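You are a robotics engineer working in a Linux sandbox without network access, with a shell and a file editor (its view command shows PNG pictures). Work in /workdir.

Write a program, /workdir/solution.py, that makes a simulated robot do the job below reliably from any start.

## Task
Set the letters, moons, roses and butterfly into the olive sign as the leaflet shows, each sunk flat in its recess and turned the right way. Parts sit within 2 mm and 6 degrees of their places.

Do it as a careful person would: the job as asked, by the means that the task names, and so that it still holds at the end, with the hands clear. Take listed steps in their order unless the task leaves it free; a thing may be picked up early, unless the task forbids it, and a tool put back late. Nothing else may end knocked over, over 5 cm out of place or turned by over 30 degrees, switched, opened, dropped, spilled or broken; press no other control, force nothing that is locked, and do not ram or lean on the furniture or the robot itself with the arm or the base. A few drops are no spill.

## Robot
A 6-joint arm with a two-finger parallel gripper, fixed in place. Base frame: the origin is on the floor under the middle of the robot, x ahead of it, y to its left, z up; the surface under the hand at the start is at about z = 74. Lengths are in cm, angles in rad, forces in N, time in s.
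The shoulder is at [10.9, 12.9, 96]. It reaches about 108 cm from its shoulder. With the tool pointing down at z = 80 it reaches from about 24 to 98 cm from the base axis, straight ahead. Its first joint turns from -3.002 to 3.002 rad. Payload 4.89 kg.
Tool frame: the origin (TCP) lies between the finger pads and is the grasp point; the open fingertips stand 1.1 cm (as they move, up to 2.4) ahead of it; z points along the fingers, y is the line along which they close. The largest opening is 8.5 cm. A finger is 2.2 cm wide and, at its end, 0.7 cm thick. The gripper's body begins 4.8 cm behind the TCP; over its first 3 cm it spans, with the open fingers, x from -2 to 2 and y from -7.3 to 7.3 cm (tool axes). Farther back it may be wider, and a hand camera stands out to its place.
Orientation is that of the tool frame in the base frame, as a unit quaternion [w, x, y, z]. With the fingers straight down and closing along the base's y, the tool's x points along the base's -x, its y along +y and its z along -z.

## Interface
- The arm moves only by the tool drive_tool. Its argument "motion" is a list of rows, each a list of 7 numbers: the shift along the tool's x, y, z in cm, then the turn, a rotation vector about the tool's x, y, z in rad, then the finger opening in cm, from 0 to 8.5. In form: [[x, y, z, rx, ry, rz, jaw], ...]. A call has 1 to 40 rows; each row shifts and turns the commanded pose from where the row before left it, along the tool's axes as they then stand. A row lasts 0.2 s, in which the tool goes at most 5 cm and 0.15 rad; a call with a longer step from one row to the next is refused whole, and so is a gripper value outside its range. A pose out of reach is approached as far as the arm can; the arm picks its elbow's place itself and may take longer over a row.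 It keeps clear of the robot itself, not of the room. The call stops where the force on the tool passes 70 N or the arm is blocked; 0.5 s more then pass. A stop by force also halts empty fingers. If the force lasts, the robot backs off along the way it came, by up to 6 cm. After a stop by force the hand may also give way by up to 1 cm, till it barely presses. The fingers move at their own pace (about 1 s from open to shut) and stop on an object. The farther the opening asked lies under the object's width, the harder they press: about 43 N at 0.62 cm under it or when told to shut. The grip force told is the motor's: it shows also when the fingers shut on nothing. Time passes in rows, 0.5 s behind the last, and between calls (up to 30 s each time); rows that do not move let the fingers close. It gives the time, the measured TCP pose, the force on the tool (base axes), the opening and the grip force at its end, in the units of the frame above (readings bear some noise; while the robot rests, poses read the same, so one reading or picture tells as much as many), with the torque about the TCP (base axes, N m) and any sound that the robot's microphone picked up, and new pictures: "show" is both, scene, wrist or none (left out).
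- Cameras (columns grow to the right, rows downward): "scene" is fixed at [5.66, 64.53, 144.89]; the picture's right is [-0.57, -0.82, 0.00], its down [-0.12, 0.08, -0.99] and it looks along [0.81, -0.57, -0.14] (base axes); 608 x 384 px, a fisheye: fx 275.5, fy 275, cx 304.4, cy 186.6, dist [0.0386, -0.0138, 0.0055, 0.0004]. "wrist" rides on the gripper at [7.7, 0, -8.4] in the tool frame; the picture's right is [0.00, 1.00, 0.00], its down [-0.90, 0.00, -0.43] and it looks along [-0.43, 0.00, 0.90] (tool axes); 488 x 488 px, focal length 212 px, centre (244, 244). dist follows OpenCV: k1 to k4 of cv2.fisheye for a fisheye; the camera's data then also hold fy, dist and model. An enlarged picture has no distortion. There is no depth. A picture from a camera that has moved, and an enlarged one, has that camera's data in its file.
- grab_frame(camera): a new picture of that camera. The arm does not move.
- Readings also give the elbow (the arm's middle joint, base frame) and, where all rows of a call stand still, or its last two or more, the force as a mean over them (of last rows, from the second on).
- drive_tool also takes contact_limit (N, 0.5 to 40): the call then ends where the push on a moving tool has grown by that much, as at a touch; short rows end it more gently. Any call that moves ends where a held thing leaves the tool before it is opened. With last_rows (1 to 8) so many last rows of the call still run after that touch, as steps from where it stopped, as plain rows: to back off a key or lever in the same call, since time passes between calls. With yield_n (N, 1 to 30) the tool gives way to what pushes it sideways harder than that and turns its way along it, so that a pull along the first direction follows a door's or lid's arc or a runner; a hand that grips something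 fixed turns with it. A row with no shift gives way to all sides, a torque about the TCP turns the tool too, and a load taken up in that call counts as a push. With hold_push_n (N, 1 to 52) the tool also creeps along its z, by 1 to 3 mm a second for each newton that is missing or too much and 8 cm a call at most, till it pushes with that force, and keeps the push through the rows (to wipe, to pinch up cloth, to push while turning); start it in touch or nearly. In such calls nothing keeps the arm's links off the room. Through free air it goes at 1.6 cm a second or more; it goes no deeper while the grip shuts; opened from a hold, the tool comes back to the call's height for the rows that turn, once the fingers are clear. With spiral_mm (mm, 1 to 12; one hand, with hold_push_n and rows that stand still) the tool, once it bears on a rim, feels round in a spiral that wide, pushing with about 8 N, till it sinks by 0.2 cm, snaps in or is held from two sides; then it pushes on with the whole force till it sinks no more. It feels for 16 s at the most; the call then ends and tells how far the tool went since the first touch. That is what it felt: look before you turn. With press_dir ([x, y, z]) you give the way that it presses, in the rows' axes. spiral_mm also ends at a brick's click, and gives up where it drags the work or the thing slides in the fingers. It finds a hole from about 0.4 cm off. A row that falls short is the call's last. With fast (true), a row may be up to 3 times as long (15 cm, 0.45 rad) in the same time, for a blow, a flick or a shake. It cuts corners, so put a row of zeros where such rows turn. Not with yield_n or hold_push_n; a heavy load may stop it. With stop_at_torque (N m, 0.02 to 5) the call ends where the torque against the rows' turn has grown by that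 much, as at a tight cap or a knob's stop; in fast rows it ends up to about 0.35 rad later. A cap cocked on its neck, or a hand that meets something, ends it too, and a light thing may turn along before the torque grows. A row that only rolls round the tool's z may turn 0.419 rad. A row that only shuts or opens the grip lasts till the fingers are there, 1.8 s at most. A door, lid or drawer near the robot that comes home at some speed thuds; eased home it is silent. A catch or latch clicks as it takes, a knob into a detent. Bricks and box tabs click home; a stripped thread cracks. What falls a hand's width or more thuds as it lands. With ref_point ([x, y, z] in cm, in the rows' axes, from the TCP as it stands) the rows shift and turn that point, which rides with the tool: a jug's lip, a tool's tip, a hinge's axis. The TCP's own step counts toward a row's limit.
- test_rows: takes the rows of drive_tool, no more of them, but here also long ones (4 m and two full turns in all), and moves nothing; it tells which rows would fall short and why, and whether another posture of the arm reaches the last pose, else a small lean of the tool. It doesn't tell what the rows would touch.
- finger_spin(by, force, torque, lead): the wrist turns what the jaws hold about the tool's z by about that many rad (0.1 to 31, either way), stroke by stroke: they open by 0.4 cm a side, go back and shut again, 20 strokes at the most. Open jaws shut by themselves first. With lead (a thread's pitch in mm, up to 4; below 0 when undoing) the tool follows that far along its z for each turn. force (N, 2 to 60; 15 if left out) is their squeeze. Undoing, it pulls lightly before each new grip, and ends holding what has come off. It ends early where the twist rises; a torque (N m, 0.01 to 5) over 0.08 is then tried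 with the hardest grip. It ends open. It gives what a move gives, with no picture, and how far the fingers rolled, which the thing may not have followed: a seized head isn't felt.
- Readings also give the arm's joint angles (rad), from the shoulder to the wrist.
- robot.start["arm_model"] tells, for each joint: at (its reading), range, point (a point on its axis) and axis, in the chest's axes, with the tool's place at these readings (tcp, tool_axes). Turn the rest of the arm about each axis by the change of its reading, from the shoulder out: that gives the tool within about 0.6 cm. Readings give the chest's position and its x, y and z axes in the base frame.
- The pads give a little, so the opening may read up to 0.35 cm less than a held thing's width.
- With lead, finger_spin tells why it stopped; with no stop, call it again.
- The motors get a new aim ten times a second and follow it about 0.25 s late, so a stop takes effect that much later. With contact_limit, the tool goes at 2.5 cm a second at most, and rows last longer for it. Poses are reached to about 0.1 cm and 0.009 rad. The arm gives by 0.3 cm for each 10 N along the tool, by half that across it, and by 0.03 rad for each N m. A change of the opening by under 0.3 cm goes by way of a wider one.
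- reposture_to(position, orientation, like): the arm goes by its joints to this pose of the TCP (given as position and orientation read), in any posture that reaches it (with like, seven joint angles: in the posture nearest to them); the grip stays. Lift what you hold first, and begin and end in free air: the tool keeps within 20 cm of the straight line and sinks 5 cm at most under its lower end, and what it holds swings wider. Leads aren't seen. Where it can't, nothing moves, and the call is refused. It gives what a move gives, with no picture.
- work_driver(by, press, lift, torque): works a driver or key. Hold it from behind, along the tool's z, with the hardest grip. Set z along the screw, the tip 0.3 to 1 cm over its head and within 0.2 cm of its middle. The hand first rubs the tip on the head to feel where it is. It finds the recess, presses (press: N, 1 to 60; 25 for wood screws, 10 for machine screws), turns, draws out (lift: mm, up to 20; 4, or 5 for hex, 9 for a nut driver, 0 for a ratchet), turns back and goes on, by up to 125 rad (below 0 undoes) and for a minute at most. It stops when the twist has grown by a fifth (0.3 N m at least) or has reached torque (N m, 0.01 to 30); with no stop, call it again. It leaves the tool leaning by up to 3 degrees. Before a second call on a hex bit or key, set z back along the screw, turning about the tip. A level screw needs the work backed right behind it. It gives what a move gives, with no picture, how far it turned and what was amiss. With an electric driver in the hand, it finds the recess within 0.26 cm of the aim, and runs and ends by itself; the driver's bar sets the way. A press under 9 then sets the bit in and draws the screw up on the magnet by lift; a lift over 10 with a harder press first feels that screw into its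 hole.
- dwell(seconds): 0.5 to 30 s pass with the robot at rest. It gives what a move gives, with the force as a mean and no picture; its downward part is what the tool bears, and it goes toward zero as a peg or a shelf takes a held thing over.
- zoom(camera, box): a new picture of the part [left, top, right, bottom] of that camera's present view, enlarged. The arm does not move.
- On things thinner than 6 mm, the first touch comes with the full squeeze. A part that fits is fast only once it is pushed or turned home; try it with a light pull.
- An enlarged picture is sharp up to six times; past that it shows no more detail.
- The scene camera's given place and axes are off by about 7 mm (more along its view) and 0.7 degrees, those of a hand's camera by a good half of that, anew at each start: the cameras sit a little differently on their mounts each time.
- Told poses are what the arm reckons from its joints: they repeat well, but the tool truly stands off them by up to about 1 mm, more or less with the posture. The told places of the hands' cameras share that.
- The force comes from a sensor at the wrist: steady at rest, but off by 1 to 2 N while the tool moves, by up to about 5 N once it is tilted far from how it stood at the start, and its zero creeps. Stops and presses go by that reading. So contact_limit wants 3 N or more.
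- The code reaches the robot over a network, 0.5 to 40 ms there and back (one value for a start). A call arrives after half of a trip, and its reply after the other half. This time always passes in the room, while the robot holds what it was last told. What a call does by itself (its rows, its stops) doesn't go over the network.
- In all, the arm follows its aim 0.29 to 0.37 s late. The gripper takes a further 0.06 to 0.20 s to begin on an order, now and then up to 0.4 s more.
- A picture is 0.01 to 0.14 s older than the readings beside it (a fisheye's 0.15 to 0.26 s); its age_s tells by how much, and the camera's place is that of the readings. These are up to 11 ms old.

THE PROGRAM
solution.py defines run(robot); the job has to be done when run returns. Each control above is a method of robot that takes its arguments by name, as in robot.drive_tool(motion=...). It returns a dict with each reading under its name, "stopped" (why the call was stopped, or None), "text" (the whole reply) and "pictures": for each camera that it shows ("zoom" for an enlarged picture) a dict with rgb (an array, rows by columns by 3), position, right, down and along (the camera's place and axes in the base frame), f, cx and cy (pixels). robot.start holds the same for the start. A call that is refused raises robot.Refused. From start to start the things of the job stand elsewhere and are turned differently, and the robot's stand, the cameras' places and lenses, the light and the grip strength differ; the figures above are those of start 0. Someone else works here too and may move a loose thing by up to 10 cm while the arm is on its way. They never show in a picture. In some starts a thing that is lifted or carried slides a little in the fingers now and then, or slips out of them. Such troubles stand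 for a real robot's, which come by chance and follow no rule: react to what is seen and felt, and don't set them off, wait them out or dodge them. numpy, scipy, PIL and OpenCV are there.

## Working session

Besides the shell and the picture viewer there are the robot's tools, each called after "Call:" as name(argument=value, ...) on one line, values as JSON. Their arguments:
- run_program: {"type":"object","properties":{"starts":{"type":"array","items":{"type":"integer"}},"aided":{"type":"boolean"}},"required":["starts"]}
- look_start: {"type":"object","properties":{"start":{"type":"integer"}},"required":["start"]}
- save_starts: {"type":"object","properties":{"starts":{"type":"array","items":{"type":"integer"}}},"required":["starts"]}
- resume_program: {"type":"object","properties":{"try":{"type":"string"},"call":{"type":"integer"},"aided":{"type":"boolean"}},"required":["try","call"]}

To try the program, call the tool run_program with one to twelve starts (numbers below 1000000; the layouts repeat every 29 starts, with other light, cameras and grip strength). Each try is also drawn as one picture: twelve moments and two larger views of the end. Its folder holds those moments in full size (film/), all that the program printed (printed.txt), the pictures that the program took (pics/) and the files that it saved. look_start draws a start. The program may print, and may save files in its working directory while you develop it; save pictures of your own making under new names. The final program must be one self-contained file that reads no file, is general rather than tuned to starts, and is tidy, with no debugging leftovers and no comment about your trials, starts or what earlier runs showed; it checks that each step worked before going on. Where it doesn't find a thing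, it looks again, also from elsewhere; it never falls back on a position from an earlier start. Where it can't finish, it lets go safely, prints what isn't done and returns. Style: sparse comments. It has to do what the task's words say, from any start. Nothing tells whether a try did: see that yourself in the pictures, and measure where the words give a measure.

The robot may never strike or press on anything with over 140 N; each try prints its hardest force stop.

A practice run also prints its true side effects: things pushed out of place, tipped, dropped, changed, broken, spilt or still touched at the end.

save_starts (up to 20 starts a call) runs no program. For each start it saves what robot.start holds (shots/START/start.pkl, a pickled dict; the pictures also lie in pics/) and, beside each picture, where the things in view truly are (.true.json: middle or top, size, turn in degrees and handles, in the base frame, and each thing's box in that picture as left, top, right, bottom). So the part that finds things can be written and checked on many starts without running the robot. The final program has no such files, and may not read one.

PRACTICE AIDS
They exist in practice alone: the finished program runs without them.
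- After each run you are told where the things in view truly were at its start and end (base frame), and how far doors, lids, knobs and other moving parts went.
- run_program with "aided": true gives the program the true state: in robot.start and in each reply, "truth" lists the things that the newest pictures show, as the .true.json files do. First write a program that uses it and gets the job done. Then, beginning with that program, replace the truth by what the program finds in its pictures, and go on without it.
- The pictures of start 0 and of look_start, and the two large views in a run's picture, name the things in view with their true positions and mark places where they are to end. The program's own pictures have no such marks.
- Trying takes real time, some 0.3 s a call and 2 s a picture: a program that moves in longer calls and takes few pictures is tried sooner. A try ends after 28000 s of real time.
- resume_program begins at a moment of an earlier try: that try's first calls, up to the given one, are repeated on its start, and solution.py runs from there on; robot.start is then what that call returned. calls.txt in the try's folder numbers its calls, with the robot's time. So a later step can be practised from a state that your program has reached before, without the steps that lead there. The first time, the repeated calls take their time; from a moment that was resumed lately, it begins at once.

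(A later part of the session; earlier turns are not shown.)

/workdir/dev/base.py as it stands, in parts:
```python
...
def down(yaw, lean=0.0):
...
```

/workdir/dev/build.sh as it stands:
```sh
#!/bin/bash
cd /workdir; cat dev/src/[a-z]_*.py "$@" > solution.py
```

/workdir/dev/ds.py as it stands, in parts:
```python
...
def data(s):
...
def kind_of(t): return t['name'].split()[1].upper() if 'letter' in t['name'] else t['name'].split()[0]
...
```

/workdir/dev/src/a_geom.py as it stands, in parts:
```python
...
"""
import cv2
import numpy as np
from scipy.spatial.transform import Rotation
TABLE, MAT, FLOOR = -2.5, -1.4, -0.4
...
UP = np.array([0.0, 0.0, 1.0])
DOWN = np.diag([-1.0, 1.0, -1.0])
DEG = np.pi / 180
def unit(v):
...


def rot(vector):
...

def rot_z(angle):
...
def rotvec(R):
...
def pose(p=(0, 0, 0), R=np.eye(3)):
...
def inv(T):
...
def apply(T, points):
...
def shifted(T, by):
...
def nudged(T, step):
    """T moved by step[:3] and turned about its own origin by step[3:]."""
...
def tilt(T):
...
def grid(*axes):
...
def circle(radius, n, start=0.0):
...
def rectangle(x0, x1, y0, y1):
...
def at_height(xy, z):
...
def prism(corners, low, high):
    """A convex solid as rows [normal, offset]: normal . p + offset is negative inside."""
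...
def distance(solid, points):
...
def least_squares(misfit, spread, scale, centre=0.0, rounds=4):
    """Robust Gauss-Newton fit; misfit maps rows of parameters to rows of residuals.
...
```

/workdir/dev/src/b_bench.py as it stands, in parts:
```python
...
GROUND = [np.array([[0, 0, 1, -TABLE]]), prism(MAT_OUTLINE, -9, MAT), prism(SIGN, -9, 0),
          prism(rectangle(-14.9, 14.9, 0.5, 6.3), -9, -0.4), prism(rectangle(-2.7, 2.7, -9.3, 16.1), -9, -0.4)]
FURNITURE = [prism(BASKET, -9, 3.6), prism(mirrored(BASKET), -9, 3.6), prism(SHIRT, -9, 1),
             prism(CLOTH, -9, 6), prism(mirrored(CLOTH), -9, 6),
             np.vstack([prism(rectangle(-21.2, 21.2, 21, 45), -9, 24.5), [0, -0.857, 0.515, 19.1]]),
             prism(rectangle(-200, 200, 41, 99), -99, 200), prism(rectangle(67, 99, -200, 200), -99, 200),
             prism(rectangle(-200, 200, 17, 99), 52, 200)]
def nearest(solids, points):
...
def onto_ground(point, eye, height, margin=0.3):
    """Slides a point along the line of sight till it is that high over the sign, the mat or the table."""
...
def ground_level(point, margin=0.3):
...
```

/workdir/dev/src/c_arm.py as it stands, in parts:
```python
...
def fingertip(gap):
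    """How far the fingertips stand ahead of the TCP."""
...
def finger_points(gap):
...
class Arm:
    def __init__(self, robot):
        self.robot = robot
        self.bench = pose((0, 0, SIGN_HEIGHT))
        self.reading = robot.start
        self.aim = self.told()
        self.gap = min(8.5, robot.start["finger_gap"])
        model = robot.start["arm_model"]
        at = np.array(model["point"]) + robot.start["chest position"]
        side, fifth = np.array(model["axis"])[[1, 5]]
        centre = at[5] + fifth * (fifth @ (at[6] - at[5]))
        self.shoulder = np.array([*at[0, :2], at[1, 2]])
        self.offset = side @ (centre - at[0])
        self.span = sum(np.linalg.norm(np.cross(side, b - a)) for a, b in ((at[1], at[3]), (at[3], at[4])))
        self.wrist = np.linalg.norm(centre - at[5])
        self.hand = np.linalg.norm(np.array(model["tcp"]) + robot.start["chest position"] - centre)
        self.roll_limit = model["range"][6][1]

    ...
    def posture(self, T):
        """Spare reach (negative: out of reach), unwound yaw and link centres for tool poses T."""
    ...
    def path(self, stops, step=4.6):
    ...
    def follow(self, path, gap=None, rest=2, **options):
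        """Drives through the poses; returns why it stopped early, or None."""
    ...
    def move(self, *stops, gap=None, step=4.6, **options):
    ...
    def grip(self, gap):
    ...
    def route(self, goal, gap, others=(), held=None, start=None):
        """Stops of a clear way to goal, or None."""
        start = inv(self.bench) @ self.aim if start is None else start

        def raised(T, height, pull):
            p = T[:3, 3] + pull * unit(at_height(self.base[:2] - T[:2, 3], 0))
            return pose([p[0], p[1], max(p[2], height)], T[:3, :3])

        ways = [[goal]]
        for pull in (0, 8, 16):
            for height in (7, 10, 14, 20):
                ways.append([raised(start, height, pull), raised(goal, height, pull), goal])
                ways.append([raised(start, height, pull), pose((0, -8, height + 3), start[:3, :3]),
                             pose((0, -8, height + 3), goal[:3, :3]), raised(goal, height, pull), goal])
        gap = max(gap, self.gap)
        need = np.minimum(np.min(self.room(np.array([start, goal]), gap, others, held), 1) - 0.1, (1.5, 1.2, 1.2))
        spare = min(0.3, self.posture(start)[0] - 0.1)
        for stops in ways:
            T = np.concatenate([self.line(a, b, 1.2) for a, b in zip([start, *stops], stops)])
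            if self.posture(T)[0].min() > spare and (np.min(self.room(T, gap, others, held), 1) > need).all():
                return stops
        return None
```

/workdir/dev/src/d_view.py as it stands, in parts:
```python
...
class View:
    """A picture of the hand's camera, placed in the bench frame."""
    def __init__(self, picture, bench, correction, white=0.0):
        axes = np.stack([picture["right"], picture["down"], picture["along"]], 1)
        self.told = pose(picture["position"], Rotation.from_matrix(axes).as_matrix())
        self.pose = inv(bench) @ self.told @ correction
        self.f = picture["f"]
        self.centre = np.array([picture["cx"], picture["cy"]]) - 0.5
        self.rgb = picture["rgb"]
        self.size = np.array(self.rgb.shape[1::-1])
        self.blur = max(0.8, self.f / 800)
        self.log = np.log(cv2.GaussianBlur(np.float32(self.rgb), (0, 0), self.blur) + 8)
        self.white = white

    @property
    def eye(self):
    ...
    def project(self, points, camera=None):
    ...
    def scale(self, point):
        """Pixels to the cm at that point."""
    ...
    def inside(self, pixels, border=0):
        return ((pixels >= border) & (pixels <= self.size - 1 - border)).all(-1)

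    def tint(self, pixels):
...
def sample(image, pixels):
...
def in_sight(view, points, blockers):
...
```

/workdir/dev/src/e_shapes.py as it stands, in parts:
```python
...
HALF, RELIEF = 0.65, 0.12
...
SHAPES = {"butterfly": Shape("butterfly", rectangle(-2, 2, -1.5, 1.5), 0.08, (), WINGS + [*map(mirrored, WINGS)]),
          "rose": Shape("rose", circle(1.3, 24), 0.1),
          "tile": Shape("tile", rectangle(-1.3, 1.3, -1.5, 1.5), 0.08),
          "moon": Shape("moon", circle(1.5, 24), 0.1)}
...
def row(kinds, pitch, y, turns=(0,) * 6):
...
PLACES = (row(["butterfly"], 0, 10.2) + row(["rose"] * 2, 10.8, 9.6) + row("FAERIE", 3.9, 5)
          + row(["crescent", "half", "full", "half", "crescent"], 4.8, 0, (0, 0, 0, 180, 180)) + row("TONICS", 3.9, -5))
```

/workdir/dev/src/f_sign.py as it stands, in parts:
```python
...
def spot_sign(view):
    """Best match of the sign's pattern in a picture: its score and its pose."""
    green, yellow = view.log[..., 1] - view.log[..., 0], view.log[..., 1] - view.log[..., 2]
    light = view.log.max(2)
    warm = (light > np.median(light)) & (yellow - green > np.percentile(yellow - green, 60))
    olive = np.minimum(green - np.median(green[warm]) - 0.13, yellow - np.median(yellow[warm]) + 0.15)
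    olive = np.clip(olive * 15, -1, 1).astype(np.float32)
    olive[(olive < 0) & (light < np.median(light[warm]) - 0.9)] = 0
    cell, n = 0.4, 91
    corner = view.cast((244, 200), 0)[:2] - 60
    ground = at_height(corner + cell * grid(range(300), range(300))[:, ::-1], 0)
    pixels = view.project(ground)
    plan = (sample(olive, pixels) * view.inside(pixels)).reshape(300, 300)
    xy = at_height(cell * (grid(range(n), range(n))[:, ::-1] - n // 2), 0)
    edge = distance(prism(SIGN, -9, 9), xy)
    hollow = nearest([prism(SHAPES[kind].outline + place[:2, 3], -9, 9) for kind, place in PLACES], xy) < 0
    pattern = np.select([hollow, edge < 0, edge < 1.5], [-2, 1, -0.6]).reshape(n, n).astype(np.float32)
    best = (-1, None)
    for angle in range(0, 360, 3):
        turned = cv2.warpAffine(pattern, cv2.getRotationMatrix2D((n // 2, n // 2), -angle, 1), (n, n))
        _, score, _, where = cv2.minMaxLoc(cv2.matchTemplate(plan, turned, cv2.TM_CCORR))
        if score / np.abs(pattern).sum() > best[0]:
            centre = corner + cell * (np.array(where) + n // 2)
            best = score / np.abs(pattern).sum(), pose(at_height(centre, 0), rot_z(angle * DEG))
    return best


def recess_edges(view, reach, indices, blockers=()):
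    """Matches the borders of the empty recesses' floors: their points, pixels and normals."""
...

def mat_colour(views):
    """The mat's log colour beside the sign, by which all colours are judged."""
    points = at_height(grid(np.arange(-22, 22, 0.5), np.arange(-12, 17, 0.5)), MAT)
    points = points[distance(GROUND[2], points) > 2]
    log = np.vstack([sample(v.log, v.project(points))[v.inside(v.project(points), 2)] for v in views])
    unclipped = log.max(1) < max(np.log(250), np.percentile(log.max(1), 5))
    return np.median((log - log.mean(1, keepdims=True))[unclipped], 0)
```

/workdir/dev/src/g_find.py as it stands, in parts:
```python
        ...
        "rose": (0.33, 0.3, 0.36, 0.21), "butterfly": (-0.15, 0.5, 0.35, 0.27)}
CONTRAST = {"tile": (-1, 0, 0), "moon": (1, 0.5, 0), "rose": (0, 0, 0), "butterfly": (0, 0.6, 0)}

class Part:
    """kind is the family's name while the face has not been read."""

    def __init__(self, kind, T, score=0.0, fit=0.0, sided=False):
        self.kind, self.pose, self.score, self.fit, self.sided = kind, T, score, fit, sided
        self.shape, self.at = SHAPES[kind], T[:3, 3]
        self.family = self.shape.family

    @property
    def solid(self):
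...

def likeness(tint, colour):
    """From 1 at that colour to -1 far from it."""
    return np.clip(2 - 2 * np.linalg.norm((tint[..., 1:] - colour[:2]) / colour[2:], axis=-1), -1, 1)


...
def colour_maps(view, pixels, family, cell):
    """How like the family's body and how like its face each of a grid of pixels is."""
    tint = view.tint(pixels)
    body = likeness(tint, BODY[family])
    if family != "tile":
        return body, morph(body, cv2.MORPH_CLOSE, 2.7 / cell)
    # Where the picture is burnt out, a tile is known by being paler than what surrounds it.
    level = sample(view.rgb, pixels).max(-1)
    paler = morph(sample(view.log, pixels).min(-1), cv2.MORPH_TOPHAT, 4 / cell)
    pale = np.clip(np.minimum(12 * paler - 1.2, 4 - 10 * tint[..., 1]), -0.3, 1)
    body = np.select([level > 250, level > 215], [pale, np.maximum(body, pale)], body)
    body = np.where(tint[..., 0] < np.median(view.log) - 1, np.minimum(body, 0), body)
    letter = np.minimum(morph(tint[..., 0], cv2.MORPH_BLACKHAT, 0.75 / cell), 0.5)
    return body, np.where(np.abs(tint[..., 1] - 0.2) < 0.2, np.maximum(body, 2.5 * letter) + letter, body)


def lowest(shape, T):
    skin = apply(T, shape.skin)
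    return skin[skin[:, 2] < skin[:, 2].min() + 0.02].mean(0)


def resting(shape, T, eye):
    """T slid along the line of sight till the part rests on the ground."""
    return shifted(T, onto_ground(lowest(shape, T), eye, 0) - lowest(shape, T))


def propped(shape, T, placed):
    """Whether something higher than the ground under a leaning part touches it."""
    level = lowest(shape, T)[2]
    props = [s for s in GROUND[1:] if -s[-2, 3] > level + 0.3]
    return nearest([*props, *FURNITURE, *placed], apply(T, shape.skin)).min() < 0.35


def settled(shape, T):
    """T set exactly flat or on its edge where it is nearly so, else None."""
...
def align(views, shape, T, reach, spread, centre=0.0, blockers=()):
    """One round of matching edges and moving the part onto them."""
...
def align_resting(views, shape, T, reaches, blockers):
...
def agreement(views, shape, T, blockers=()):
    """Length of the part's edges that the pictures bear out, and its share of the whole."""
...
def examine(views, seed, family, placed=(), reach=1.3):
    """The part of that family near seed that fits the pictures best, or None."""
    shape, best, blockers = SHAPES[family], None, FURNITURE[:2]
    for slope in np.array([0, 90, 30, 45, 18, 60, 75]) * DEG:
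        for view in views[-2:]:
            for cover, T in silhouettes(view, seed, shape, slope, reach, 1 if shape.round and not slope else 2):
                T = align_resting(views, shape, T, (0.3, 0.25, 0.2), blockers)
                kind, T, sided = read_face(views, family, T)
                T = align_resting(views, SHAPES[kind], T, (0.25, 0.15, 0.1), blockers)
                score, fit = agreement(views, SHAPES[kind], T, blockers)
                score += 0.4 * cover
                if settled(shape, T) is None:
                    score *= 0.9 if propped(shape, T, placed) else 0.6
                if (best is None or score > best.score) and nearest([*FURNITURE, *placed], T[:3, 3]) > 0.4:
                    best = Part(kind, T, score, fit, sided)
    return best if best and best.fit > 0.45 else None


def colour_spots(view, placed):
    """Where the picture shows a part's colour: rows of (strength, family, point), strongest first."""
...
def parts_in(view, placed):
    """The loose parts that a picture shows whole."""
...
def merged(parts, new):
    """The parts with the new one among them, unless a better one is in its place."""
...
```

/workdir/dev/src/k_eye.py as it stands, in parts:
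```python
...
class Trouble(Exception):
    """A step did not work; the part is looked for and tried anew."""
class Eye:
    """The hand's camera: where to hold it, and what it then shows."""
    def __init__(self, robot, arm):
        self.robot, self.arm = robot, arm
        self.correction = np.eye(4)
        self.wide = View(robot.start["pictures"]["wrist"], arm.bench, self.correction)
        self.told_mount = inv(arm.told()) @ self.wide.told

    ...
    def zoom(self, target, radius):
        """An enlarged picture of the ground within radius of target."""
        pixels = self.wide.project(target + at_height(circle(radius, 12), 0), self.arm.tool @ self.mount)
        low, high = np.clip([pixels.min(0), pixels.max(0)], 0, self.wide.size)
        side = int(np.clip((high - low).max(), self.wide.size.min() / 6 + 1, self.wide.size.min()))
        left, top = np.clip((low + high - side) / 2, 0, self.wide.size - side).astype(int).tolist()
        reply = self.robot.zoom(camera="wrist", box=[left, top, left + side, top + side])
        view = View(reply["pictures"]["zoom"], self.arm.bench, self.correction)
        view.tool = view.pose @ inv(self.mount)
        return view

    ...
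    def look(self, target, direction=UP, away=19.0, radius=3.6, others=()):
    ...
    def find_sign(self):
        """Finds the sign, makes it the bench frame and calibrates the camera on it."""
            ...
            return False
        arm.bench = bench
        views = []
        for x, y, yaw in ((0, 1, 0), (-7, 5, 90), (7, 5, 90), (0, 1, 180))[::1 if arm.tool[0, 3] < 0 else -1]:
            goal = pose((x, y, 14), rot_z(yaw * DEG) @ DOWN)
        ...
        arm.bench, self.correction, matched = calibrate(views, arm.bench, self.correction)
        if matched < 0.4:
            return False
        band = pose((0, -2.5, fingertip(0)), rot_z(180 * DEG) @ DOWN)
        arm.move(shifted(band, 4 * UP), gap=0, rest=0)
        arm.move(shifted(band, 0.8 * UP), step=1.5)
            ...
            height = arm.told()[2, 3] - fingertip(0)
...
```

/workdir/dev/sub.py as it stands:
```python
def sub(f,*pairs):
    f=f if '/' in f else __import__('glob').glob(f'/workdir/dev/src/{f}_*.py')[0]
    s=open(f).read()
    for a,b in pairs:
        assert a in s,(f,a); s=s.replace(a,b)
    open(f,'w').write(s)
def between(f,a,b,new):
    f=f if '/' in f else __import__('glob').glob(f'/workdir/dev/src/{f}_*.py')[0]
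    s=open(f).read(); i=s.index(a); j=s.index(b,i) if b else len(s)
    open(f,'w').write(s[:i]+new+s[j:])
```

View /workdir/dev/m1.png

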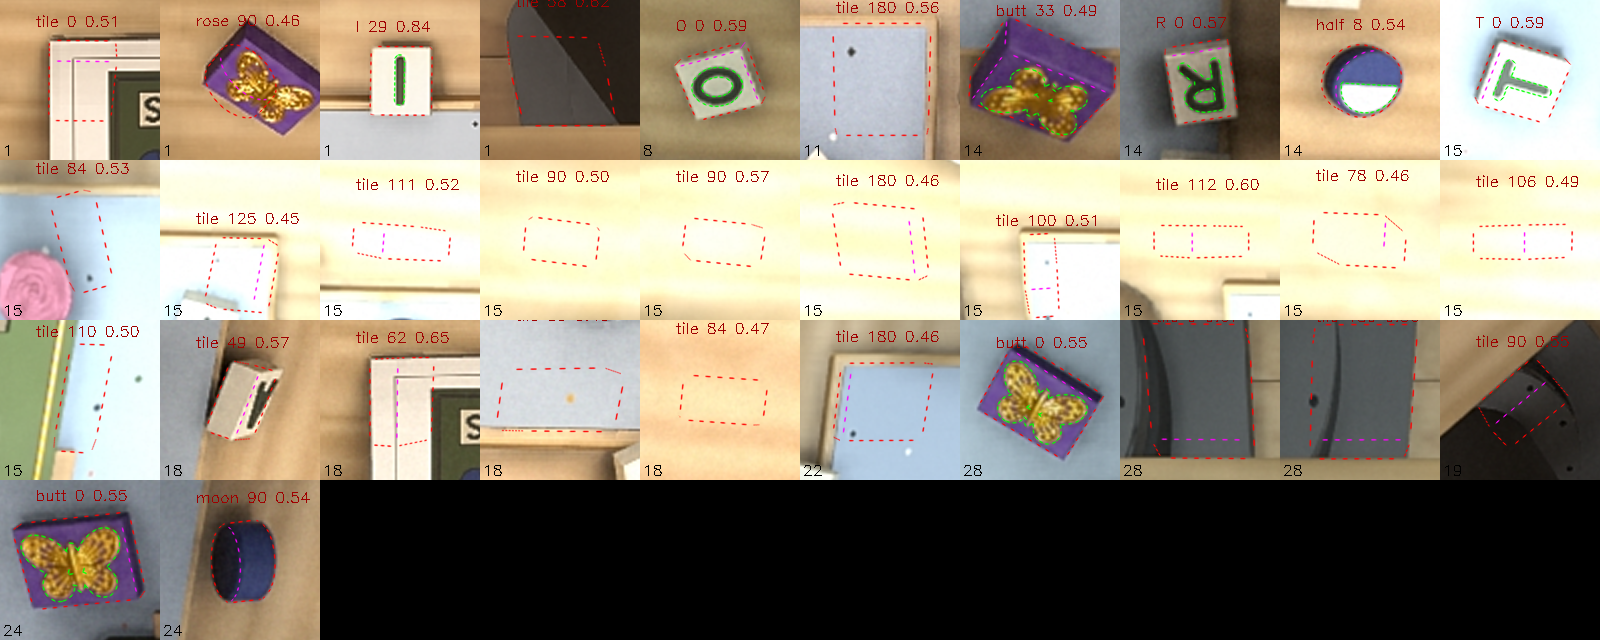

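```bash
cd /workdir; python - <<'E'
import sys; sys.path.insert(0,'dev')
from sub import *
sub('g',('"butterfly": (0, 0.6, 0)}','"butterfly": (0, 0.2, -0.8)}'),('np.median(view.log) - 1,','np.median(view.log) - 0.75,'),
 ('return best if best and best.fit > 0.45 else None','return best if best and best.fit > (0.35 if best.shape.pattern.any() else 0.5) else None'),
 ('''        self.family = self.shape.family
''','''        self.family = self.shape.family
        self.views = []
'''))
between('g','def lowest','def propped','''def lowest(shape, T):
    skin = apply(T, shape.skin)
    return skin[skin[:, 2] < skin[:, 2].min() + 0.1]


def resting(shape, T, eye):
    """T slid along the line of sight till the part rests on the ground."""
    feet = lowest(shape, T)
    foot = np.r_[feet[:, :2].mean(0), feet[:, 2].min()]
    slide = onto_ground(foot, eye, 0) - foot
    if foot[2] + slide[2] > FLOOR:
        deeper = (foot - eye) * (FLOOR - foot[2]) / (foot[2] - eye[2])
        if any(distance(recess, feet + deeper).max() < 0.15 for recess in RECESSES):
            slide = deeper
    return shifted(T, slide)


''')
sub('g',('level = lowest(shape, T)[2]','level = lowest(shape, T)[:, 2].min()'))
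sub('e',('row("TONICS", 3.9, -5))\n','row("TONICS", 3.9, -5))\nRECESSES = [prism(SHAPES[kind].outline + place[:2, 3], -9, 9) for kind, place in PLACES]\n'))
sub('f',('nearest([prism(SHAPES[kind].outline + place[:2, 3], -9, 9) for kind, place in PLACES], xy)','nearest(RECESSES, xy)'))
sub('f',('def mat_colour','''def sign_near(view, indices, blockers):
    """Where the empty recesses in a picture put the sign, as a small correction to its pose."""
    points, pixels, normals = recess_edges(view, 0.25, indices, blockers)

    def moved(x):
        return pose(at_height(x[..., :2], 0), rot_z(x[..., 2]))

    def misfit(x):
        return np.sum((view.project(apply(moved(x), points)) - pixels) * normals, -1)

    return moved(least_squares(misfit, (0.1, 0.1, 0.1 * DEG), 1.0))


def mat_colour'''))
sub('d',('''        self.white = white
''','''        self.white = white
        self.clear = np.ones(self.rgb.shape[:2], np.float32)
'''),('''        return ((pixels >= border) & (pixels <= self.size - 1 - border)).all(-1)
''','''        within = ((pixels >= border) & (pixels <= self.size - 1 - border)).all(-1)
        return within & (sample(self.clear, pixels) > 0.5)

    def hide(self, points):
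        cv2.fillConvexPoly(self.clear, cv2.convexHull(np.int32(np.clip(self.project(points), -5000, 5000))), 0)
'''))
sub('k',('''        self.correction = np.eye(4)
''','''        self.correction, self.white = np.eye(4), 0.0
'''),('''        view = View(reply["pictures"]["zoom"], self.arm.bench, self.correction)
        view.tool = view.pose @ inv(self.mount)
''','''        view = View(reply["pictures"]["zoom"], self.arm.bench, self.correction, self.white)
        view.tool = view.pose @ inv(self.mount)
        gap = self.arm.reading["finger_gap"]
        finger = grid((-1.2, 1.2), gap / 2 + np.array([-0.08, 1]), fingertip(gap) + np.array([0.1, -4]))
        links = grid((-1.7, 1.7), gap / 2 + np.array([0.3, 4]), fingertip(gap) - np.array([3.5, 7]))
        for side in (1, -1):
            for points in (finger, links):
                view.hide(apply(view.tool, points * (1, side, 1)))
'''),('''        if matched < 0.4:
            return False
''','''        if matched < 0.4:
            return False
        self.white = mat_colour(views)
'''))
sub('c',('for height in (7, 10, 14, 20):','for height in (6, 9, 13, 20):'))
E
cat > dev/src/h_grasp.py <<'E'
# ---------------------------------------------------------------- grasping

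class Grasp:
    """in_part: the tool's pose in the part's frame. goal: where the part is to be put down."""

    def __init__(self, in_part, width, opening, goal, direct):
        self.in_part, self.width, self.opening, self.goal, self.direct = in_part, width, opening, goal, direct


def backed(T, by):
    return shifted(T, -by * T[..., :3, 2])


def pinches(shape, leans, slides, depths):
    """Grasps across a part's sides: tool poses in its frame, widths, leans and the shares held."""
    turns = np.arange(0, 360, 15 if shape.round else 90) * DEG
    turn, lean, slide, depth = grid(turns, np.array(leans) * DEG, slides, depths or [0]).T
    if not depths:
        # The fingertips stay above the sign's face when the part is in its recess.
        depth = (HALF + FLOOR - 0.12 - 1.1 * np.abs(np.sin(lean)) + slide * np.sin(lean)) / np.cos(lean)
    R = rot_z(turn) @ rot(np.outer(lean, (0, 1, 0))) @ DOWN
    width = 2 * (np.full(len(R), shape.half[0]) if shape.round else np.abs(R[:, :, 1]) @ shape.half)
    tools = pose(slide[:, None] * R[:, :, 0] + (depth - fingertip(width))[:, None] * R[:, :, 2], R)
    u, w = grid(np.linspace(-1, 1, 9) * (0.4 if shape.round else 1.3), np.linspace(-0.55, 0.55, 12)).T
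    x = np.outer(np.sin(lean), w) - np.outer(np.cos(lean), u) - slide[:, None]
    z = -np.outer(np.sin(lean), u) - np.outer(np.cos(lean), w) - depth[:, None]
    on_pad = ((np.abs(x) < 1.1) & (z < 0)).reshape(-1, 9, 12)
    held = on_pad.all(1).mean(1) if shape.round else on_pad.mean((1, 2))
    return tools, width, lean, held


def leeway(arm, tools, width, opening, others):
    """Clearance to spare on the way to these tool poses and at them; negative where they won't do."""
    spare = np.full(len(tools), 1.0)
    for gap, back in ((width, 0), (opening, 0), (opening, 1.2), (opening, 2.6), (opening, HOVER)):
        T = backed(tools, back)
        ground, things, bulk = arm.room(T, gap, others)
        spare = np.min([spare, 8 * (ground - 0.08), things - 0.1, bulk - 0.25, arm.posture(T)[0] - 0.8], 0)
    return spare


def near(solids, point):
    return [s for s in solids if distance(s, point) < 9]


def goal_for(index, in_part):
    """The part's pose in its recess; one that has no right way round is turned to suit the hand."""
    kind, place = PLACES[index]
    if kind in UNDIRECTED:
        return place @ pose(R=rot_z(-90 * DEG - np.arctan2(in_part[1, 0], in_part[0, 0])))
    return place


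def free_spots(arm, part, others):
    """Level places with room around them, the nearest first."""
    spots = np.array([(x, y, ground_level(np.array([x, y, 0.0])))
                      for x, y in grid(np.arange(-27, 28, 3), np.arange(-30, 15, 3))])
    room = np.minimum(nearest([GROUND[2], *FURNITURE, *others], spots + UP), np.abs(distance(GROUND[1][:-2], spots)) + 1)
    spare = arm.posture(pose(spots + 3 * UP, DOWN))[0]
    cost = 0.04 * np.linalg.norm(spots - part.at, axis=1) - np.minimum(room, 6.5) - 0.3 * np.minimum(spare, 10)
    return spots[np.argsort(cost)[:3]]


def resting_place(arm, part, in_part, width, others, spots):
    """A pose to let the part go in so that it ends face up, or at least on its edge; with its cost."""
    axis = in_part[:3, 1]
    upright = [0, 15, -15, 28, -28, 40, -40] + [90, -90] * bool(tilt(part.pose) > 110 * DEG)
    spot, yaw, slope = grid(range(len(spots)), np.arange(0, 360, 30) * DEG, np.array(upright) * DEG).T
    R = rot_z(yaw) @ rot(np.outer(slope, axis))
    height = -np.min(part.shape.skin @ R[:, 2].T, 0)
    goals = pose(spots[spot.astype(int)] + np.outer(height, UP), R)
    tools = goals @ in_part
    lean = np.pi - tilt(tools)
    turn = np.abs(arm.posture(tools)[1] - arm.posture(part.pose @ in_part)[1])
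    cost = 2 * slope ** 2 + 2 * lean ** 2 + 0.1 * turn + 0.1 * spot
    order = [k for k in np.argsort(cost) if lean[k] < 57 * DEG][:60]
    if not order:
        return None
    good = leeway(arm, tools[order], width, width + 1.2, others) > 0
    return (goals[order[good.argmax()]], cost[order[good.argmax()]]) if good.any() else None


def ranked(arm, part, others, leans, slides, depths, least):
    """Grasps that the hand can take, the best first: rows of (cost, tool in the part's frame, width, opening)."""
    in_part, width, lean, held = pinches(part.shape, leans, slides, depths)
    tools = part.pose @ in_part
    slant = np.pi - tilt(tools)
    sight = unit(apply(backed(tools, HOVER), CAMERA[None])[:, 0] - part.at)
    cost = (1.5 * np.abs(lean) + 2 * slant ** 2 + 3 * np.maximum(0.7 - held, 0) + 2 * np.maximum(0.75 - sight[:, 2], 0)
            + 0.1 * np.abs(arm.posture(tools)[1] - arm.posture(arm.tool)[1]) + 0.1 * width
            + 0.2 * np.abs(np.sum(in_part[:, :3, 3] * in_part[:, :3, 0], 1)))
    usable = (held >= least) & (slant < 52 * DEG) & (arm.posture(tools)[0] > 0.8)
    tips = apply(tools, finger_points(3.0)[::5]) if len(tools) else None
    usable &= nearest(GROUND, tips).min(1) > 0
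    rows = []
    for size in np.unique(width.round(3)):
        some = np.flatnonzero(usable & (width.round(3) == size))
        some = some[np.argsort(cost[some])[:2500]]
        for extra, penalty in ((1.8, 0), (0.9, 0.4)):
            for first in range(0, len(some), 100):
                batch = some[first:first + 100]
                spare = leeway(arm, tools[batch], size, size + extra, others)
                rows += [(cost[k] + penalty + (1 - s) ** 2, in_part[k], size, size + extra)
                         for k, s in zip(batch, spare) if s > 0]
                if np.sum(spare > 0.3) > 30:
                    break
    return sorted(rows, key=lambda r: r[0])


def plan_grasp(arm, part, index, others):
    """A grasp that takes the part straight to its recess, else one that lays it somewhere handier."""
    around = near(others, part.at)
    if part.kind == PLACES[index][0] and tilt(part.pose) < 60 * DEG:
        for _, in_part, width, opening in ranked(arm, part, around, (0, 7, -7, 14, -14), (0, 0.4, -0.4), None, 0.35)[:40]:
            goal = goal_for(index, in_part)
            if leeway(arm, (goal @ in_part)[None], width, width + RELEASE, near(others, goal[:3, 3]))[0] > 0:
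                return Grasp(in_part, width, opening, goal, True)
    spots, plans = free_spots(arm, part, others), []
    rows = ranked(arm, part, around, range(-180, 180, 10), (0, 0.4, -0.4, 0.8, -0.8), [-0.2, 0, 0.2, 0.45, 0.7], 0.4)
    for cost, in_part, width, opening in rows[:200]:
        found = resting_place(arm, part, in_part, width, others, spots)
        if found:
            plans.append((cost + found[1], Grasp(in_part, width, opening, found[0], False)))
        if len(plans) == 12:
            break
    return min(plans, key=lambda p: p[0])[1] if plans else None


def pose_in_hand(view, shape, expected, trusted):
    """The held part's pose in the tool's frame, and how well it fits the picture."""
    view = copy.copy(view)
    view.pose = inv(view.tool) @ view.pose
    spin = 0.2 if shape.round and shape.pattern.any() else 0.01

    def fitted(T, spread):
        for reach in (0.3, 0.2, 0.1, 0.1):
            back = np.r_[expected[:3, 3] - T[:3, 3], rotvec(expected[:3, :3] @ T[:3, :3].T)]
            T = align([view], shape, T, reach, spread, back)
        return (*agreement([view], shape, T), T)

    score, fit, T = fitted(expected, (0.2, 0.03, trusted, 0.003, 0.01, spin))
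    starts = [(0, 0, 0)] if fit > 0.8 else grid((-0.45, 0, 0.45), (0, 0.45), (-0.25, 0, 0.25))
    slid = max((fitted(nudged(expected, np.array([x, 0, z, 0, pitch, 0])), (0.6, 0.03, 0.4, 0.003, 0.3, spin))
                for x, z, pitch in starts), key=lambda r: r[0])
    return (slid[2], slid[1]) if slid[1] > fit + 0.06 else (T, fit)


E
cat > dev/src/m_job.py <<'E'
# ---------------------------------------------------------------- the job

class Job:
    def __init__(self, robot):
        self.arm = Arm(robot)
        self.eye = Eye(robot, self.arm)
        self.loose, self.placed = [], {}
        self.ground = np.array([(x, y, ground_level(np.array([x, y, 0.0])) + 1)
                                for x, y in grid(range(-62, 63, 2), range(-38, 39, 2))])
        outside = np.maximum(distance(prism(rectangle(-40, 36, -26, 32), -9, 9), self.ground), 0)
        self.likely = np.exp(-outside / 5) * (nearest(FURNITURE, self.ground) > 0.8)
        self.unseen = self.likely.copy()

    @property
    def seated(self):
        return [part.solid for part in self.placed.values()]

    def obstacles(self, but=None):
        return [part.solid for part in self.loose if part is not but] + self.seated

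    # ---- knowing where the loose parts are

    def missing(self):
        kinds = Counter(kind for index, (kind, _) in enumerate(PLACES) if index not in self.placed)
        return kinds - Counter(part.kind for part in self.loose)

    def scan(self, least, direction=UP):
        """Looks at the likeliest stretch of the table not yet seen; False if none is worth it."""
        gain = cv2.boxFilter(self.unseen.reshape(63, 39), -1, (13, 13), normalize=False, borderType=cv2.BORDER_CONSTANT)
        gain += 0.01 * cv2.GaussianBlur(self.unseen.reshape(63, 39), (0, 0), 3)
        if gain.max() < least:
            return False
        target = self.ground[gain.argmax()]
        box = np.abs(self.ground - target).max(1) < 13
        extent = np.abs(self.ground - target)[box & (self.unseen > 0.02 * self.unseen[box].max())].max()
        view = self.eye.look(target, direction, 15 + 1.3 * extent, 5 + extent, self.obstacles())
        before = self.unseen.sum()
        if view:
            for part in parts_in(view, self.seated):
                self.loose = merged(self.loose, part)
            rings = view.project(self.ground[:, None] + at_height(circle(2.2, 6), 0))
            shown = view.inside(rings).all(1) & (view.scale(self.ground) > 7) & (unit(view.eye - self.ground)[:, 2] > 0.6)
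            self.unseen[shown] *= ~in_sight(view, self.ground[shown], FURNITURE)
        if before - self.unseen.sum() < 0.25 * gain.max():
            self.unseen[box] *= 0.3
        return True

    def forget(self, part, radius=0.0):
        self.loose = [p for p in self.loose if p is not part]
        self.doubt(part.at, radius)

    def doubt(self, point, radius):
        close = np.linalg.norm((self.ground - point)[:, :2], axis=1) < radius
        self.unseen[close & (self.likely > 0)] = 3

    def spot_near(self, view, point):
        """The part nearest to point in a close picture."""
        for _, family, seed in colour_spots(view, self.seated):
            if np.linalg.norm((seed - point)[:2]) < 2.6:
                yield examine([view], seed, family, self.seated)

    def study(self, part):
        """Looks at a part from near by, and from a second side unless it plainly lies flat."""
        self.forget(part)
        others = self.obstacles() + [part.solid]
        view = self.eye.look(part.at, radius=4.5, others=others)
        found = max(filter(None, self.spot_near(view, part.at)), key=lambda p: p.score, default=None) if view else None
        views = [view]
        for turn in range(3):
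            if found is None or (found.sided and (turn or is_plain(found))):
                break
            normal = found.pose[:3, 2]
            side = unit(normal * (1, 1, 0) + 0.1 * unit(self.arm.base - found.at) * (1, 1, 0))
            if not found.sided:
                side *= (-1) ** turn * np.sign(np.diff(nearest(FURNITURE, found.at + np.outer((-3, 3), side)))[0] + 1e-6)
            view = self.eye.look(found.at, unit(side + 1.1 * UP), radius=4.5, others=others)
            if view:
                views.append(view)
                found = examine(views, found.at, found.family, self.seated) or found
        if found is None:
            self.doubt(part.at, 13 * (part.kind != part.family or part.score > 5))
            return None
        found.views = views
        self.loose = [p for p in self.loose if np.linalg.norm(p.at - found.at) > 2] + [found]
        return found

    def find(self, kind):
        """A loose part of that kind, or one that may be it and has to be turned over."""
        family, slants = SHAPES[kind].family, [(0, -0.5, 1), (0.5, 0.2, 1), (-0.5, 0.2, 1)]
        while True:
            kin = sorted((p for p in self.loose if p.family == family), key=lambda p: p.failures - 0.1 * p.score)
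            matches = [p for p in kin if p.kind == kind]
            unread = [p for p in kin if p.kind == family and not p.views]
            hidden = [p for p in kin if p.kind == family and p.views and p.failures < 3]
            spare = [p for p in kin if not p.views and self.is_surplus(p.kind)]
            if matches and (matches[0].views or is_plain(matches[0])):
                return matches[0]
            if matches or (unread and unread[0].score > 4):
                self.study((matches or unread)[0])
            elif self.scan(3, self.slant):
                continue
            elif hidden:
                return hidden[0]
            elif spare or unread:
                self.study((spare or unread)[0])
            elif not self.scan(0.2, self.slant):
                if not slants:
                    return None
                self.slant = unit(np.array(slants.pop(0)))
                self.unseen = self.likely.copy()

    def is_surplus(self, kind):
        wanted = sum(k == kind for index, (k, _) in enumerate(PLACES) if index not in self.placed)
        return sum(p.kind == kind for p in self.loose) > wanted

    # ---- picking up and putting down

    def travel(self, goal, gap, but=None, held=None):
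        stops = self.arm.route(goal, max(gap, held[1]) if held else gap, self.obstacles(but), held and held[0])
        if stops is None:
            raise Trouble("no clear way")
        if self.arm.move(*stops, gap=gap):
            raise Trouble("stopped on the way")

    def pick(self, part, index):
        """Grips the part and lifts it; returns it as last seen, and the grasp."""
        arm = self.arm
        grasp = plan_grasp(arm, part, index, self.obstacles(part))
        for _ in range(3):
            if grasp is None:
                raise Trouble("no room for the fingers")
            hover = backed(part.pose @ grasp.in_part, HOVER)
            self.travel(hover, grasp.opening, part)
            seen = self.confirm(part, self.eye.zoom(part.at, 4.5))
            step = inv(part.pose) @ seen.pose
            same = seen.kind == part.kind and np.linalg.norm(rotvec(step[:3, :3])) < 8 * DEG
            part = seen
            tool = part.pose @ grasp.in_part
            if same and leeway(arm, tool[None], grasp.width, grasp.opening, self.obstacles(part))[0] > -0.05:
                break
            grasp = plan_grasp(arm, part, index, self.obstacles(part))
        else:
            raise Trouble("the part keeps changing")
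        arm.move(backed(tool, 2.4), step=1.5, rest=0)
        if arm.move(tool, step=0.5, contact_limit=6) and np.linalg.norm((arm.tool - tool)[:3, 3]) > 0.2:
            self.forget(part, 9)
            raise Trouble("the fingers met something")
        gap = arm.grip(0)
        self.forget(part)
        if abs(gap - grasp.width + 0.05) > 0.25:
            self.doubt(part.at, 13)
            raise Trouble(f"the fingers shut to {gap:.1f} cm")
        in_hand = pose((inv(arm.tool) @ part.pose)[:3, 3] * (1, 0, 1), inv(grasp.in_part)[:3, :3])
        rise = shifted(tool, 2.5 * UP)
        if min(arm.room(rise, grasp.width, self.obstacles())[1:]) < 0.2 or arm.posture(rise)[0] < 0.3:
            rise = backed(tool, 3.5)
        self.held = part
        if arm.move(rise, step=1.0, rest=0):
            raise Trouble("stopped while lifting")
        return part, grasp, in_hand

    def confirm(self, part, view):
        """The part as a picture from just above the grasp shows it."""
        seen = examine([view], part.at, part.family, self.seated)
        if part.views and not is_plain(part):
            T = align_resting(part.views + [view], part.shape, part.pose, (0.2, 0.1), FURNITURE[:2])
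            score, fit = agreement([view], part.shape, T, FURNITURE[:2])
            if fit > 0.5 and (seen is None or fit > seen.fit - 0.25):
                seen = Part(part.kind, T, score, fit, part.sided)
                seen.views = part.views
        self.forget(part)
        if seen is None:
            self.doubt(part.at, 13)
            raise Trouble("the part is gone")
        seen.failures = part.failures
        if seen.kind == part.kind:
            seen.pose = most_alike(seen.kind, seen.pose, part.pose)
        self.loose = [p for p in self.loose if np.linalg.norm(p.at - seen.at) > 2] + [seen]
        if not (seen.views or is_plain(seen)):
            raise Trouble("the part lies otherwise than thought")
        return seen

    def lay_down(self, part, goal, in_hand, width):
        arm, tool = self.arm, goal @ inv(in_hand)
        self.travel(shifted(tool, 2.5 * UP), 0, held=(apply(in_hand, part.shape.skin[::3]), width))
        arm.move(shifted(tool, -0.3 * UP), step=0.3, rest=0, contact_limit=4)
        lost = arm.reading["finger_gap"] < width - 0.5
        self.let_go()
        if lost:
            raise Trouble("the part slipped out")
        self.loose.append(Part(part.kind, goal, 9, plain=False))
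        self.study(self.loose[-1])

    def let_go(self, extra=1.2):
        """Opens the fingers and draws them back."""
        arm = self.arm
        arm.grip(max(arm.reading["finger_gap"] + extra, min(arm.gap, 4.5)))
        self.held = None
        arm.move(backed(inv(arm.bench) @ arm.aim, HOVER), step=1.5)

    # ---- setting a part in

    def insert(self, index, part, in_hand, width):
        arm, shape = self.arm, part.shape
        goal = goal_for(index, inv(in_hand))
        empty = [i for i in range(len(PLACES)) if i not in self.placed]
        trusted = 0.04
        self.travel(shifted(goal @ inv(in_hand), 2.9 * UP), 0, held=(apply(in_hand, shape.skin[::3]), width))
        for attempt in range(4):
            view = self.eye.zoom(goal[:3, 3] + UP, 5)
            in_hand, fit = pose_in_hand(view, shape, in_hand, trusted)
            if fit < 0.45 or arm.reading["finger_gap"] < width - 0.5:
                raise Trouble("the part sits badly in the fingers")
            carried = Part(part.kind, view.tool @ in_hand).solid
            tool = sign_near(view, empty, self.seated + [carried]) @ goal @ inv(in_hand)
            # Where the part has slid deeper into the fingers, they reach the sign first.
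            short = max(0, -apply(tool, finger_points(width))[:, 2].min())
            if short > 0.15 or leeway(arm, shifted(tool, 0.3 * UP)[None], width, width + RELEASE, self.seated)[0] < -0.1:
                raise Trouble("the part sits badly in the fingers")
            height = self.seat(shifted(tool, short * UP), shape, attempt)
            log(f"ins {index} {part.kind} fit {fit:.2f} h {height:.2f}", view, Part(part.kind, view.tool @ in_hand))
            if height < 0.12:
                return self.let_go(RELEASE)
            if height > 0.3:
                in_hand, trusted = shifted(in_hand, (height + FLOOR) * -UP @ tool[:3, :3]), 0.02
            if arm.move(shifted(goal @ inv(in_hand), 2.9 * UP), step=1):
                raise Trouble("stopped while lifting")
        raise Trouble("the part does not go in")

    def seat(self, tool, shape, attempt):
        """Lowers the held part into its recess; returns how far above the floor it stays."""
        arm = self.arm

        def height():
            if arm.reading["finger_gap"] < 2:
                raise Trouble("the part slipped out")
            return arm.tool[2, 3] - tool[2, 3]

        arm.move(shifted(tool, 0.7 * UP), step=0.8, rest=3)
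        aim = shifted(tool, np.clip(tool - arm.tool, -0.1, 0.1)[:3, 3] * (0.7, 0.7, 0))
        arm.move(shifted(aim, -0.6 * UP), step=0.12, rest=0, contact_limit=6)
        note(f"  land {height():.2f} off {(arm.tool - tool)[:2, 3].round(2)} F {arm.reading['force']}")
        for radius in (0.15, 0.28)[:1 + bool(attempt)]:
            if 0.07 < height() < 0.6:
                phase = np.linspace(0, 4 * np.pi, 17)[1:]
                sway = radius * np.sin(phase / 4)[:, None] ** 0.5 * np.c_[np.cos(phase), np.sin(phase)]
                twist = np.outer(np.sin(1.5 * phase), UP) * (0 if shape.round else 1.2 * DEG)
                arm.follow(nudged(aim, np.c_[sway, np.full(16, -0.1), twist]))
                note(f"  wiggle {height():.2f} off {(arm.tool - tool)[:2, 3].round(2)} F {arm.reading['force']}")
        return height()

    def is_seated(self, index, view):
        """Whether the picture shows the right part flat in that recess and turned the right way."""
        kind, place = PLACES[index]
        others = [p.solid for i, p in self.placed.items() if i != index]
        T = place
        for reach in (0.3, 0.2, 0.1):
            T = align([view], SHAPES[kind], T, reach, (0.3, 0.3, 0.001, 0.02, 0.02, 0.1), 0, others)
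        fit = agreement([view], SHAPES[kind], T, others)[1]
        step = inv(place) @ T
        turn = rotvec(step[:3, :3])[2] * (kind not in UNDIRECTED)
        log(f"chk {index} {kind} fit {fit:.2f} off {step[:2, 3].round(2)} tilt {tilt(T) / DEG:.1f} turn {turn / DEG:.1f}", view, Part(kind, T))
        return fit > 0.5 and np.linalg.norm(step[:2, 3]) < 0.22 and tilt(T) < 5 * DEG and abs(turn) < 3.5 * DEG

    def recover(self):
        """After trouble: puts down what is held, gets the fingers clear and doubts what lies below."""
        arm, part = self.arm, self.held
        gap = arm.reading["finger_gap"]
        if part:
            self.doubt(arm.tool[:3, 3], 11)
        if part and gap > 2:
            spot = free_spots(arm, part, self.obstacles())[0]
            tool = pose(spot + 3.2 * UP, arm.tool[:3, :3])
            arm.move(shifted(arm.tool, 3 * UP), step=1.5, rest=0)
            arm.move(*(arm.route(shifted(tool, 3 * UP), gap, self.obstacles()) or [shifted(tool, 6 * UP)]))
            arm.move(shifted(tool, -1.5 * UP), step=0.3, rest=0, contact_limit=4)
            self.doubt(spot, 6)
        if arm.gap == 0 or arm.tool[2, 3] < 4:
            self.let_go(0.7)

    def fill(self, index):
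        kind, place = PLACES[index]
        for _ in range(14):
            part = self.find(kind)
            if part is None:
                return
            part.failures += 1
            try:
                part, grasp, in_hand = self.pick(part, index)
                note(f"pick {index} {part.kind} at {part.at.round(1)} tilt {tilt(part.pose) / DEG:.0f} direct {grasp.direct}")
                if not grasp.direct:
                    self.lay_down(part, grasp.goal, in_hand, grasp.width)
                    continue
                self.insert(index, part, in_hand, grasp.width)
                if self.is_seated(index, self.eye.zoom(place[:3, 3], 4.5)):
                    self.placed[index] = Part(kind, place)
                    return
                self.loose.append(Part(kind, place, 9, plain=False))
            except Trouble as trouble:
                note(f"TROUBLE {index} {kind}: {trouble} ({self.arm.reading['stopped']})")
                self.recover()

    def run(self):
        self.held, self.slant = None, UP
        if not self.eye.find_sign():
            print("Not done: the sign was not found.")
            return
        while self.missing() and self.scan(12):
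            pass
        note(f"survey t {self.arm.reading['t']:.0f} " + " ".join(p.kind for p in self.loose))
        for index in range(len(PLACES)):
            self.fill(index)
        view = self.eye.look(np.array([0, 2.5, 0]), UP, 27, 14, self.obstacles())
        log("end", view)
        undone = [kind for index, (kind, _) in enumerate(PLACES) if index not in self.placed]
        print("Not done: " + ", ".join(undone) if undone else "All parts are set in.")


def run(robot):
    Job(robot).run()
E
python - <<'E'
import sys; sys.path.insert(0,'/workdir/dev')
from sub import *
sub('a',('import cv2\n','import copy\nfrom collections import Counter\n\nimport cv2\n'))
sub('h',('class Grasp:','HOVER, RELEASE = 4.5, 0.7\nCAMERA = np.array([7.7, 0, -8.4])\n\n\nclass Grasp:'))
sub('e',('RECESSES =','UNDIRECTED, REVERSIBLE = ("full", "rose"), ("I", "N", "O")\nRECESSES ='))
sub('g',('sided=False):','sided=False, plain=True):'),('        self.views = []\n','        self.views, self.failures, self.plain = [], 0, plain\n'),
('def likeness(','''def is_plain(part):
    """Whether a part lies flat and face up where one picture tells its place."""
    return (part.plain and part.sided and tilt(part.pose) < DEG and distance(GROUND[2], part.at * (1, 1, 0) - UP) > 0.5
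            and part.fit > 0.55)


def most_alike(kind, T, other):
    """Of the poses in which a part looks the same, the one nearest to other."""
    step = inv(T) @ other
    turn = np.arctan2(step[1, 0] - step[0, 1], step[0, 0] + step[1, 1])
    turn = turn if kind in UNDIRECTED else np.pi * (kind in REVERSIBLE and abs(turn) > np.pi / 2)
    return T @ pose(R=rot_z(turn))


def likeness('''))
E
cat > dev/dbg.py <<'E'


import pickle, time, traceback
_LOG = dict(views=[], notes=[]); _T0 = time.time()
def note(text):
    _LOG['notes'].append(f"[{_JOB.arm.reading['t']:.0f}s v{len(_LOG['views'])}] {text}")
    if 'TROUBLE' in text: print(_LOG['notes'][-1][:170])
def log(text, view, *parts):
    note(text)
    if view is not None and hasattr(view, 'k'): _LOG['views'][view.k]['parts'] += [(p.kind, p.pose, p.fit) for p in parts]; _LOG['views'][view.k]['tag'] += ' ' + text
_zoom = Eye.zoom
def _z(self, target, radius):
    import inspect
    v = _zoom(self, target, radius); v.k = len(_LOG['views'])
    who = [f.function for f in inspect.stack(0)[1:4] if f.function != 'look'][0]
    _LOG['views'].append(dict(pose=v.pose, told=v.told, f=v.f, centre=v.centre, png=cv2.imencode('.png', v.rgb)[1], tool=v.tool, white=v.white, clear=np.packbits(v.clear > 0), target=target, tag=who, parts=[], gap=self.arm.reading['finger_gap'], placed=list(_JOB.placed)))
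    return v
Eye.zoom = _z
_examine = examine
def examine(views, *a, **k):
    p = _examine(views, *a, **k)
    if p:
        for v in views: _LOG['views'][v.k]['parts'].append((p.kind, p.pose, p.fit))
    return p
def run(robot):
    global _JOB
    _JOB = Job(robot)
    try:
        _JOB.run()
    except Exception:
        print(traceback.format_exc()[-900:])
    _LOG.update(bench=_JOB.arm.bench, corr=_JOB.eye.correction, start={k: v for k, v in robot.start.items() if k != 'pictures'})
    pickle.dump(_LOG, open('log.pkl', 'wb')); open('notes.txt', 'w').write('\n'.join(_LOG['notes']) + '\n')
    print(f"sim {_JOB.arm.reading['t']:.0f}s real {time.time() - _T0:.0f}s cpu {time.process_time():.0f}s views {len(_LOG['views'])}")
E
dev/build.sh; cat > dev/t13.py <<'E'
from t4 import *
class R: pass
for s in map(int,sys.argv[1:]):
    D=data(s); r=R(); r.start=D['start']; arm=Arm(r); arm.bench=D['bench']; parts=[]
    for v in D['survey']:
        for p in parts_in(v,[]):
            if p.fit>.6 and p.kind!='tile': parts=merged(parts,p)
    for t,vs in D['close']:
        c=apply(inv(D['bench']),np.array([t['centre']]))[0]; p=examine(vs[:2],c,SHAPES[kind_of(t)].family) if t['tilt']<80 or s==15 else examine(vs,c,SHAPES[kind_of(t)].family)
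        p.score=99; parts=merged(parts,p)
    out=f'{s} n{len(parts)}: '; t0=time.time()
    for p in parts:
        idx=next((i for i,(k,_) in enumerate(PLACES) if k==p.kind),3)
        g=plan_grasp(arm,p,idx,[q.solid for q in parts if q is not p]+[Part(k,T).solid for k,T in PLACES[:idx]])
        if g is None: out+=f'\n   NONE {p.kind} {p.at.round(1)} t{tilt(p.pose)/DEG:.0f};'
        elif not g.direct: out+=f'\n   {p.kind} {p.at[:2].round()} t{tilt(p.pose)/DEG:.0f} lean {180-tilt(p.pose@g.in_part)/DEG:.0f} open+{g.opening-g.width:.1f} -> {g.goal[:2,3]} t{tilt(g.goal)/DEG:.0f} lean {180-tilt(g.goal@g.in_part)/DEG:.0f};'
        elif tilt(p.pose)>.1 or tilt(g.in_part)<3.1: out+=f' {p.kind}/t{tilt(p.pose)/DEG:.0f}/b{180-tilt(g.in_part)/DEG:.0f}'
    print(out,f'{time.time()-t0:.0f}s')
E
python dev/t13.py 1 8 11 14 15 18 22 28 19 24
```

```text
1 n19: 
   I [-25.  27.] t0 lean 30 open+1.8 -> [-12. -24.] t15 lean 15; I/t29/b7
   N [-14. -15.] t90 lean 20 open+1.8 -> [-12. -21.] t40 lean 30;
   crescent [ 18. -15.] t90 lean 30 open+1.8 -> [ 18. -21.] t28 lean 32; 2s
8 n19:  rose/t0/b7 E/t0/b7 rose/t42/b0 I/t0/b7
   C [-32.  29.] t0 lean 20 open+1.8 -> [-21.   6.] t15 lean 5; half/t6/b0 crescent/t33/b0
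   F [30. 20.] t37 lean 33 open+1.8 -> [ 27. -27.] t40 lean 30; 1s
11 n18: 
   tile [-35. -12.] t90 lean 0 open+1.8 -> [-27. -21.] t40 lean 50; half/t39/b0 1s
14 n17:  rose/t35/b0
   S [-35.  19.] t0 lean 20 open+1.8 -> [-27.   0.] t15 lean 5; crescent/t39/b0
   E [-28.  20.] t39 lean 11 open+0.9 -> [-27.   0.] t28 lean 22;
   E [ 21. -15.] t90 lean 20 open+1.8 -> [ 12. -24.] t40 lean 30; 2s
15 n17: 
   NONE E [25.6 30.1 -1.9] t0; butterfly/t0/b7 S/t0/b7
   I [-32.  17.] t0 lean 20 open+1.8 -> [-27. -21.] t15 lean 5; crescent/t0/b7
   NONE moon [ 16.9 -13.6  -1.8] t0;
   R [-12. -15.] t90 lean 30 open+1.8 -> [-12. -21.] t28 lean 32; 1s
18 n20:  butterfly/t0/b7 I/t32/b7 E/t0/b7 S/t23/b0 C/t37/b0 A/t44/b0
   NONE E [30.5 20.  -1.2] t23; 1s
22 n20: 
   butterfly [21. 18.] t0 lean 10 open+1.8 -> [  9. -30.] t0 lean 10; I/t0/b7 rose/t34/b0 crescent/t31/b0 E/t28/b0 R/t28/b0 1s
28 n19:  I/t0/b7 A/t22/b0 half/t44/b0 1s
19 n20: 
   butterfly [29. 20.] t20 lean 17 open+1.8 -> [18. 12.] t15 lean 5; E/t0/b7 A/t31/b0 C/t27/b0 1s
24 n17:  E/t0/b7 I/t0/b7
   tile [35. -7.] t90 lean 30 open+1.8 -> [ 27. -21.] t28 lean 32; C/t25/b0 1s
```

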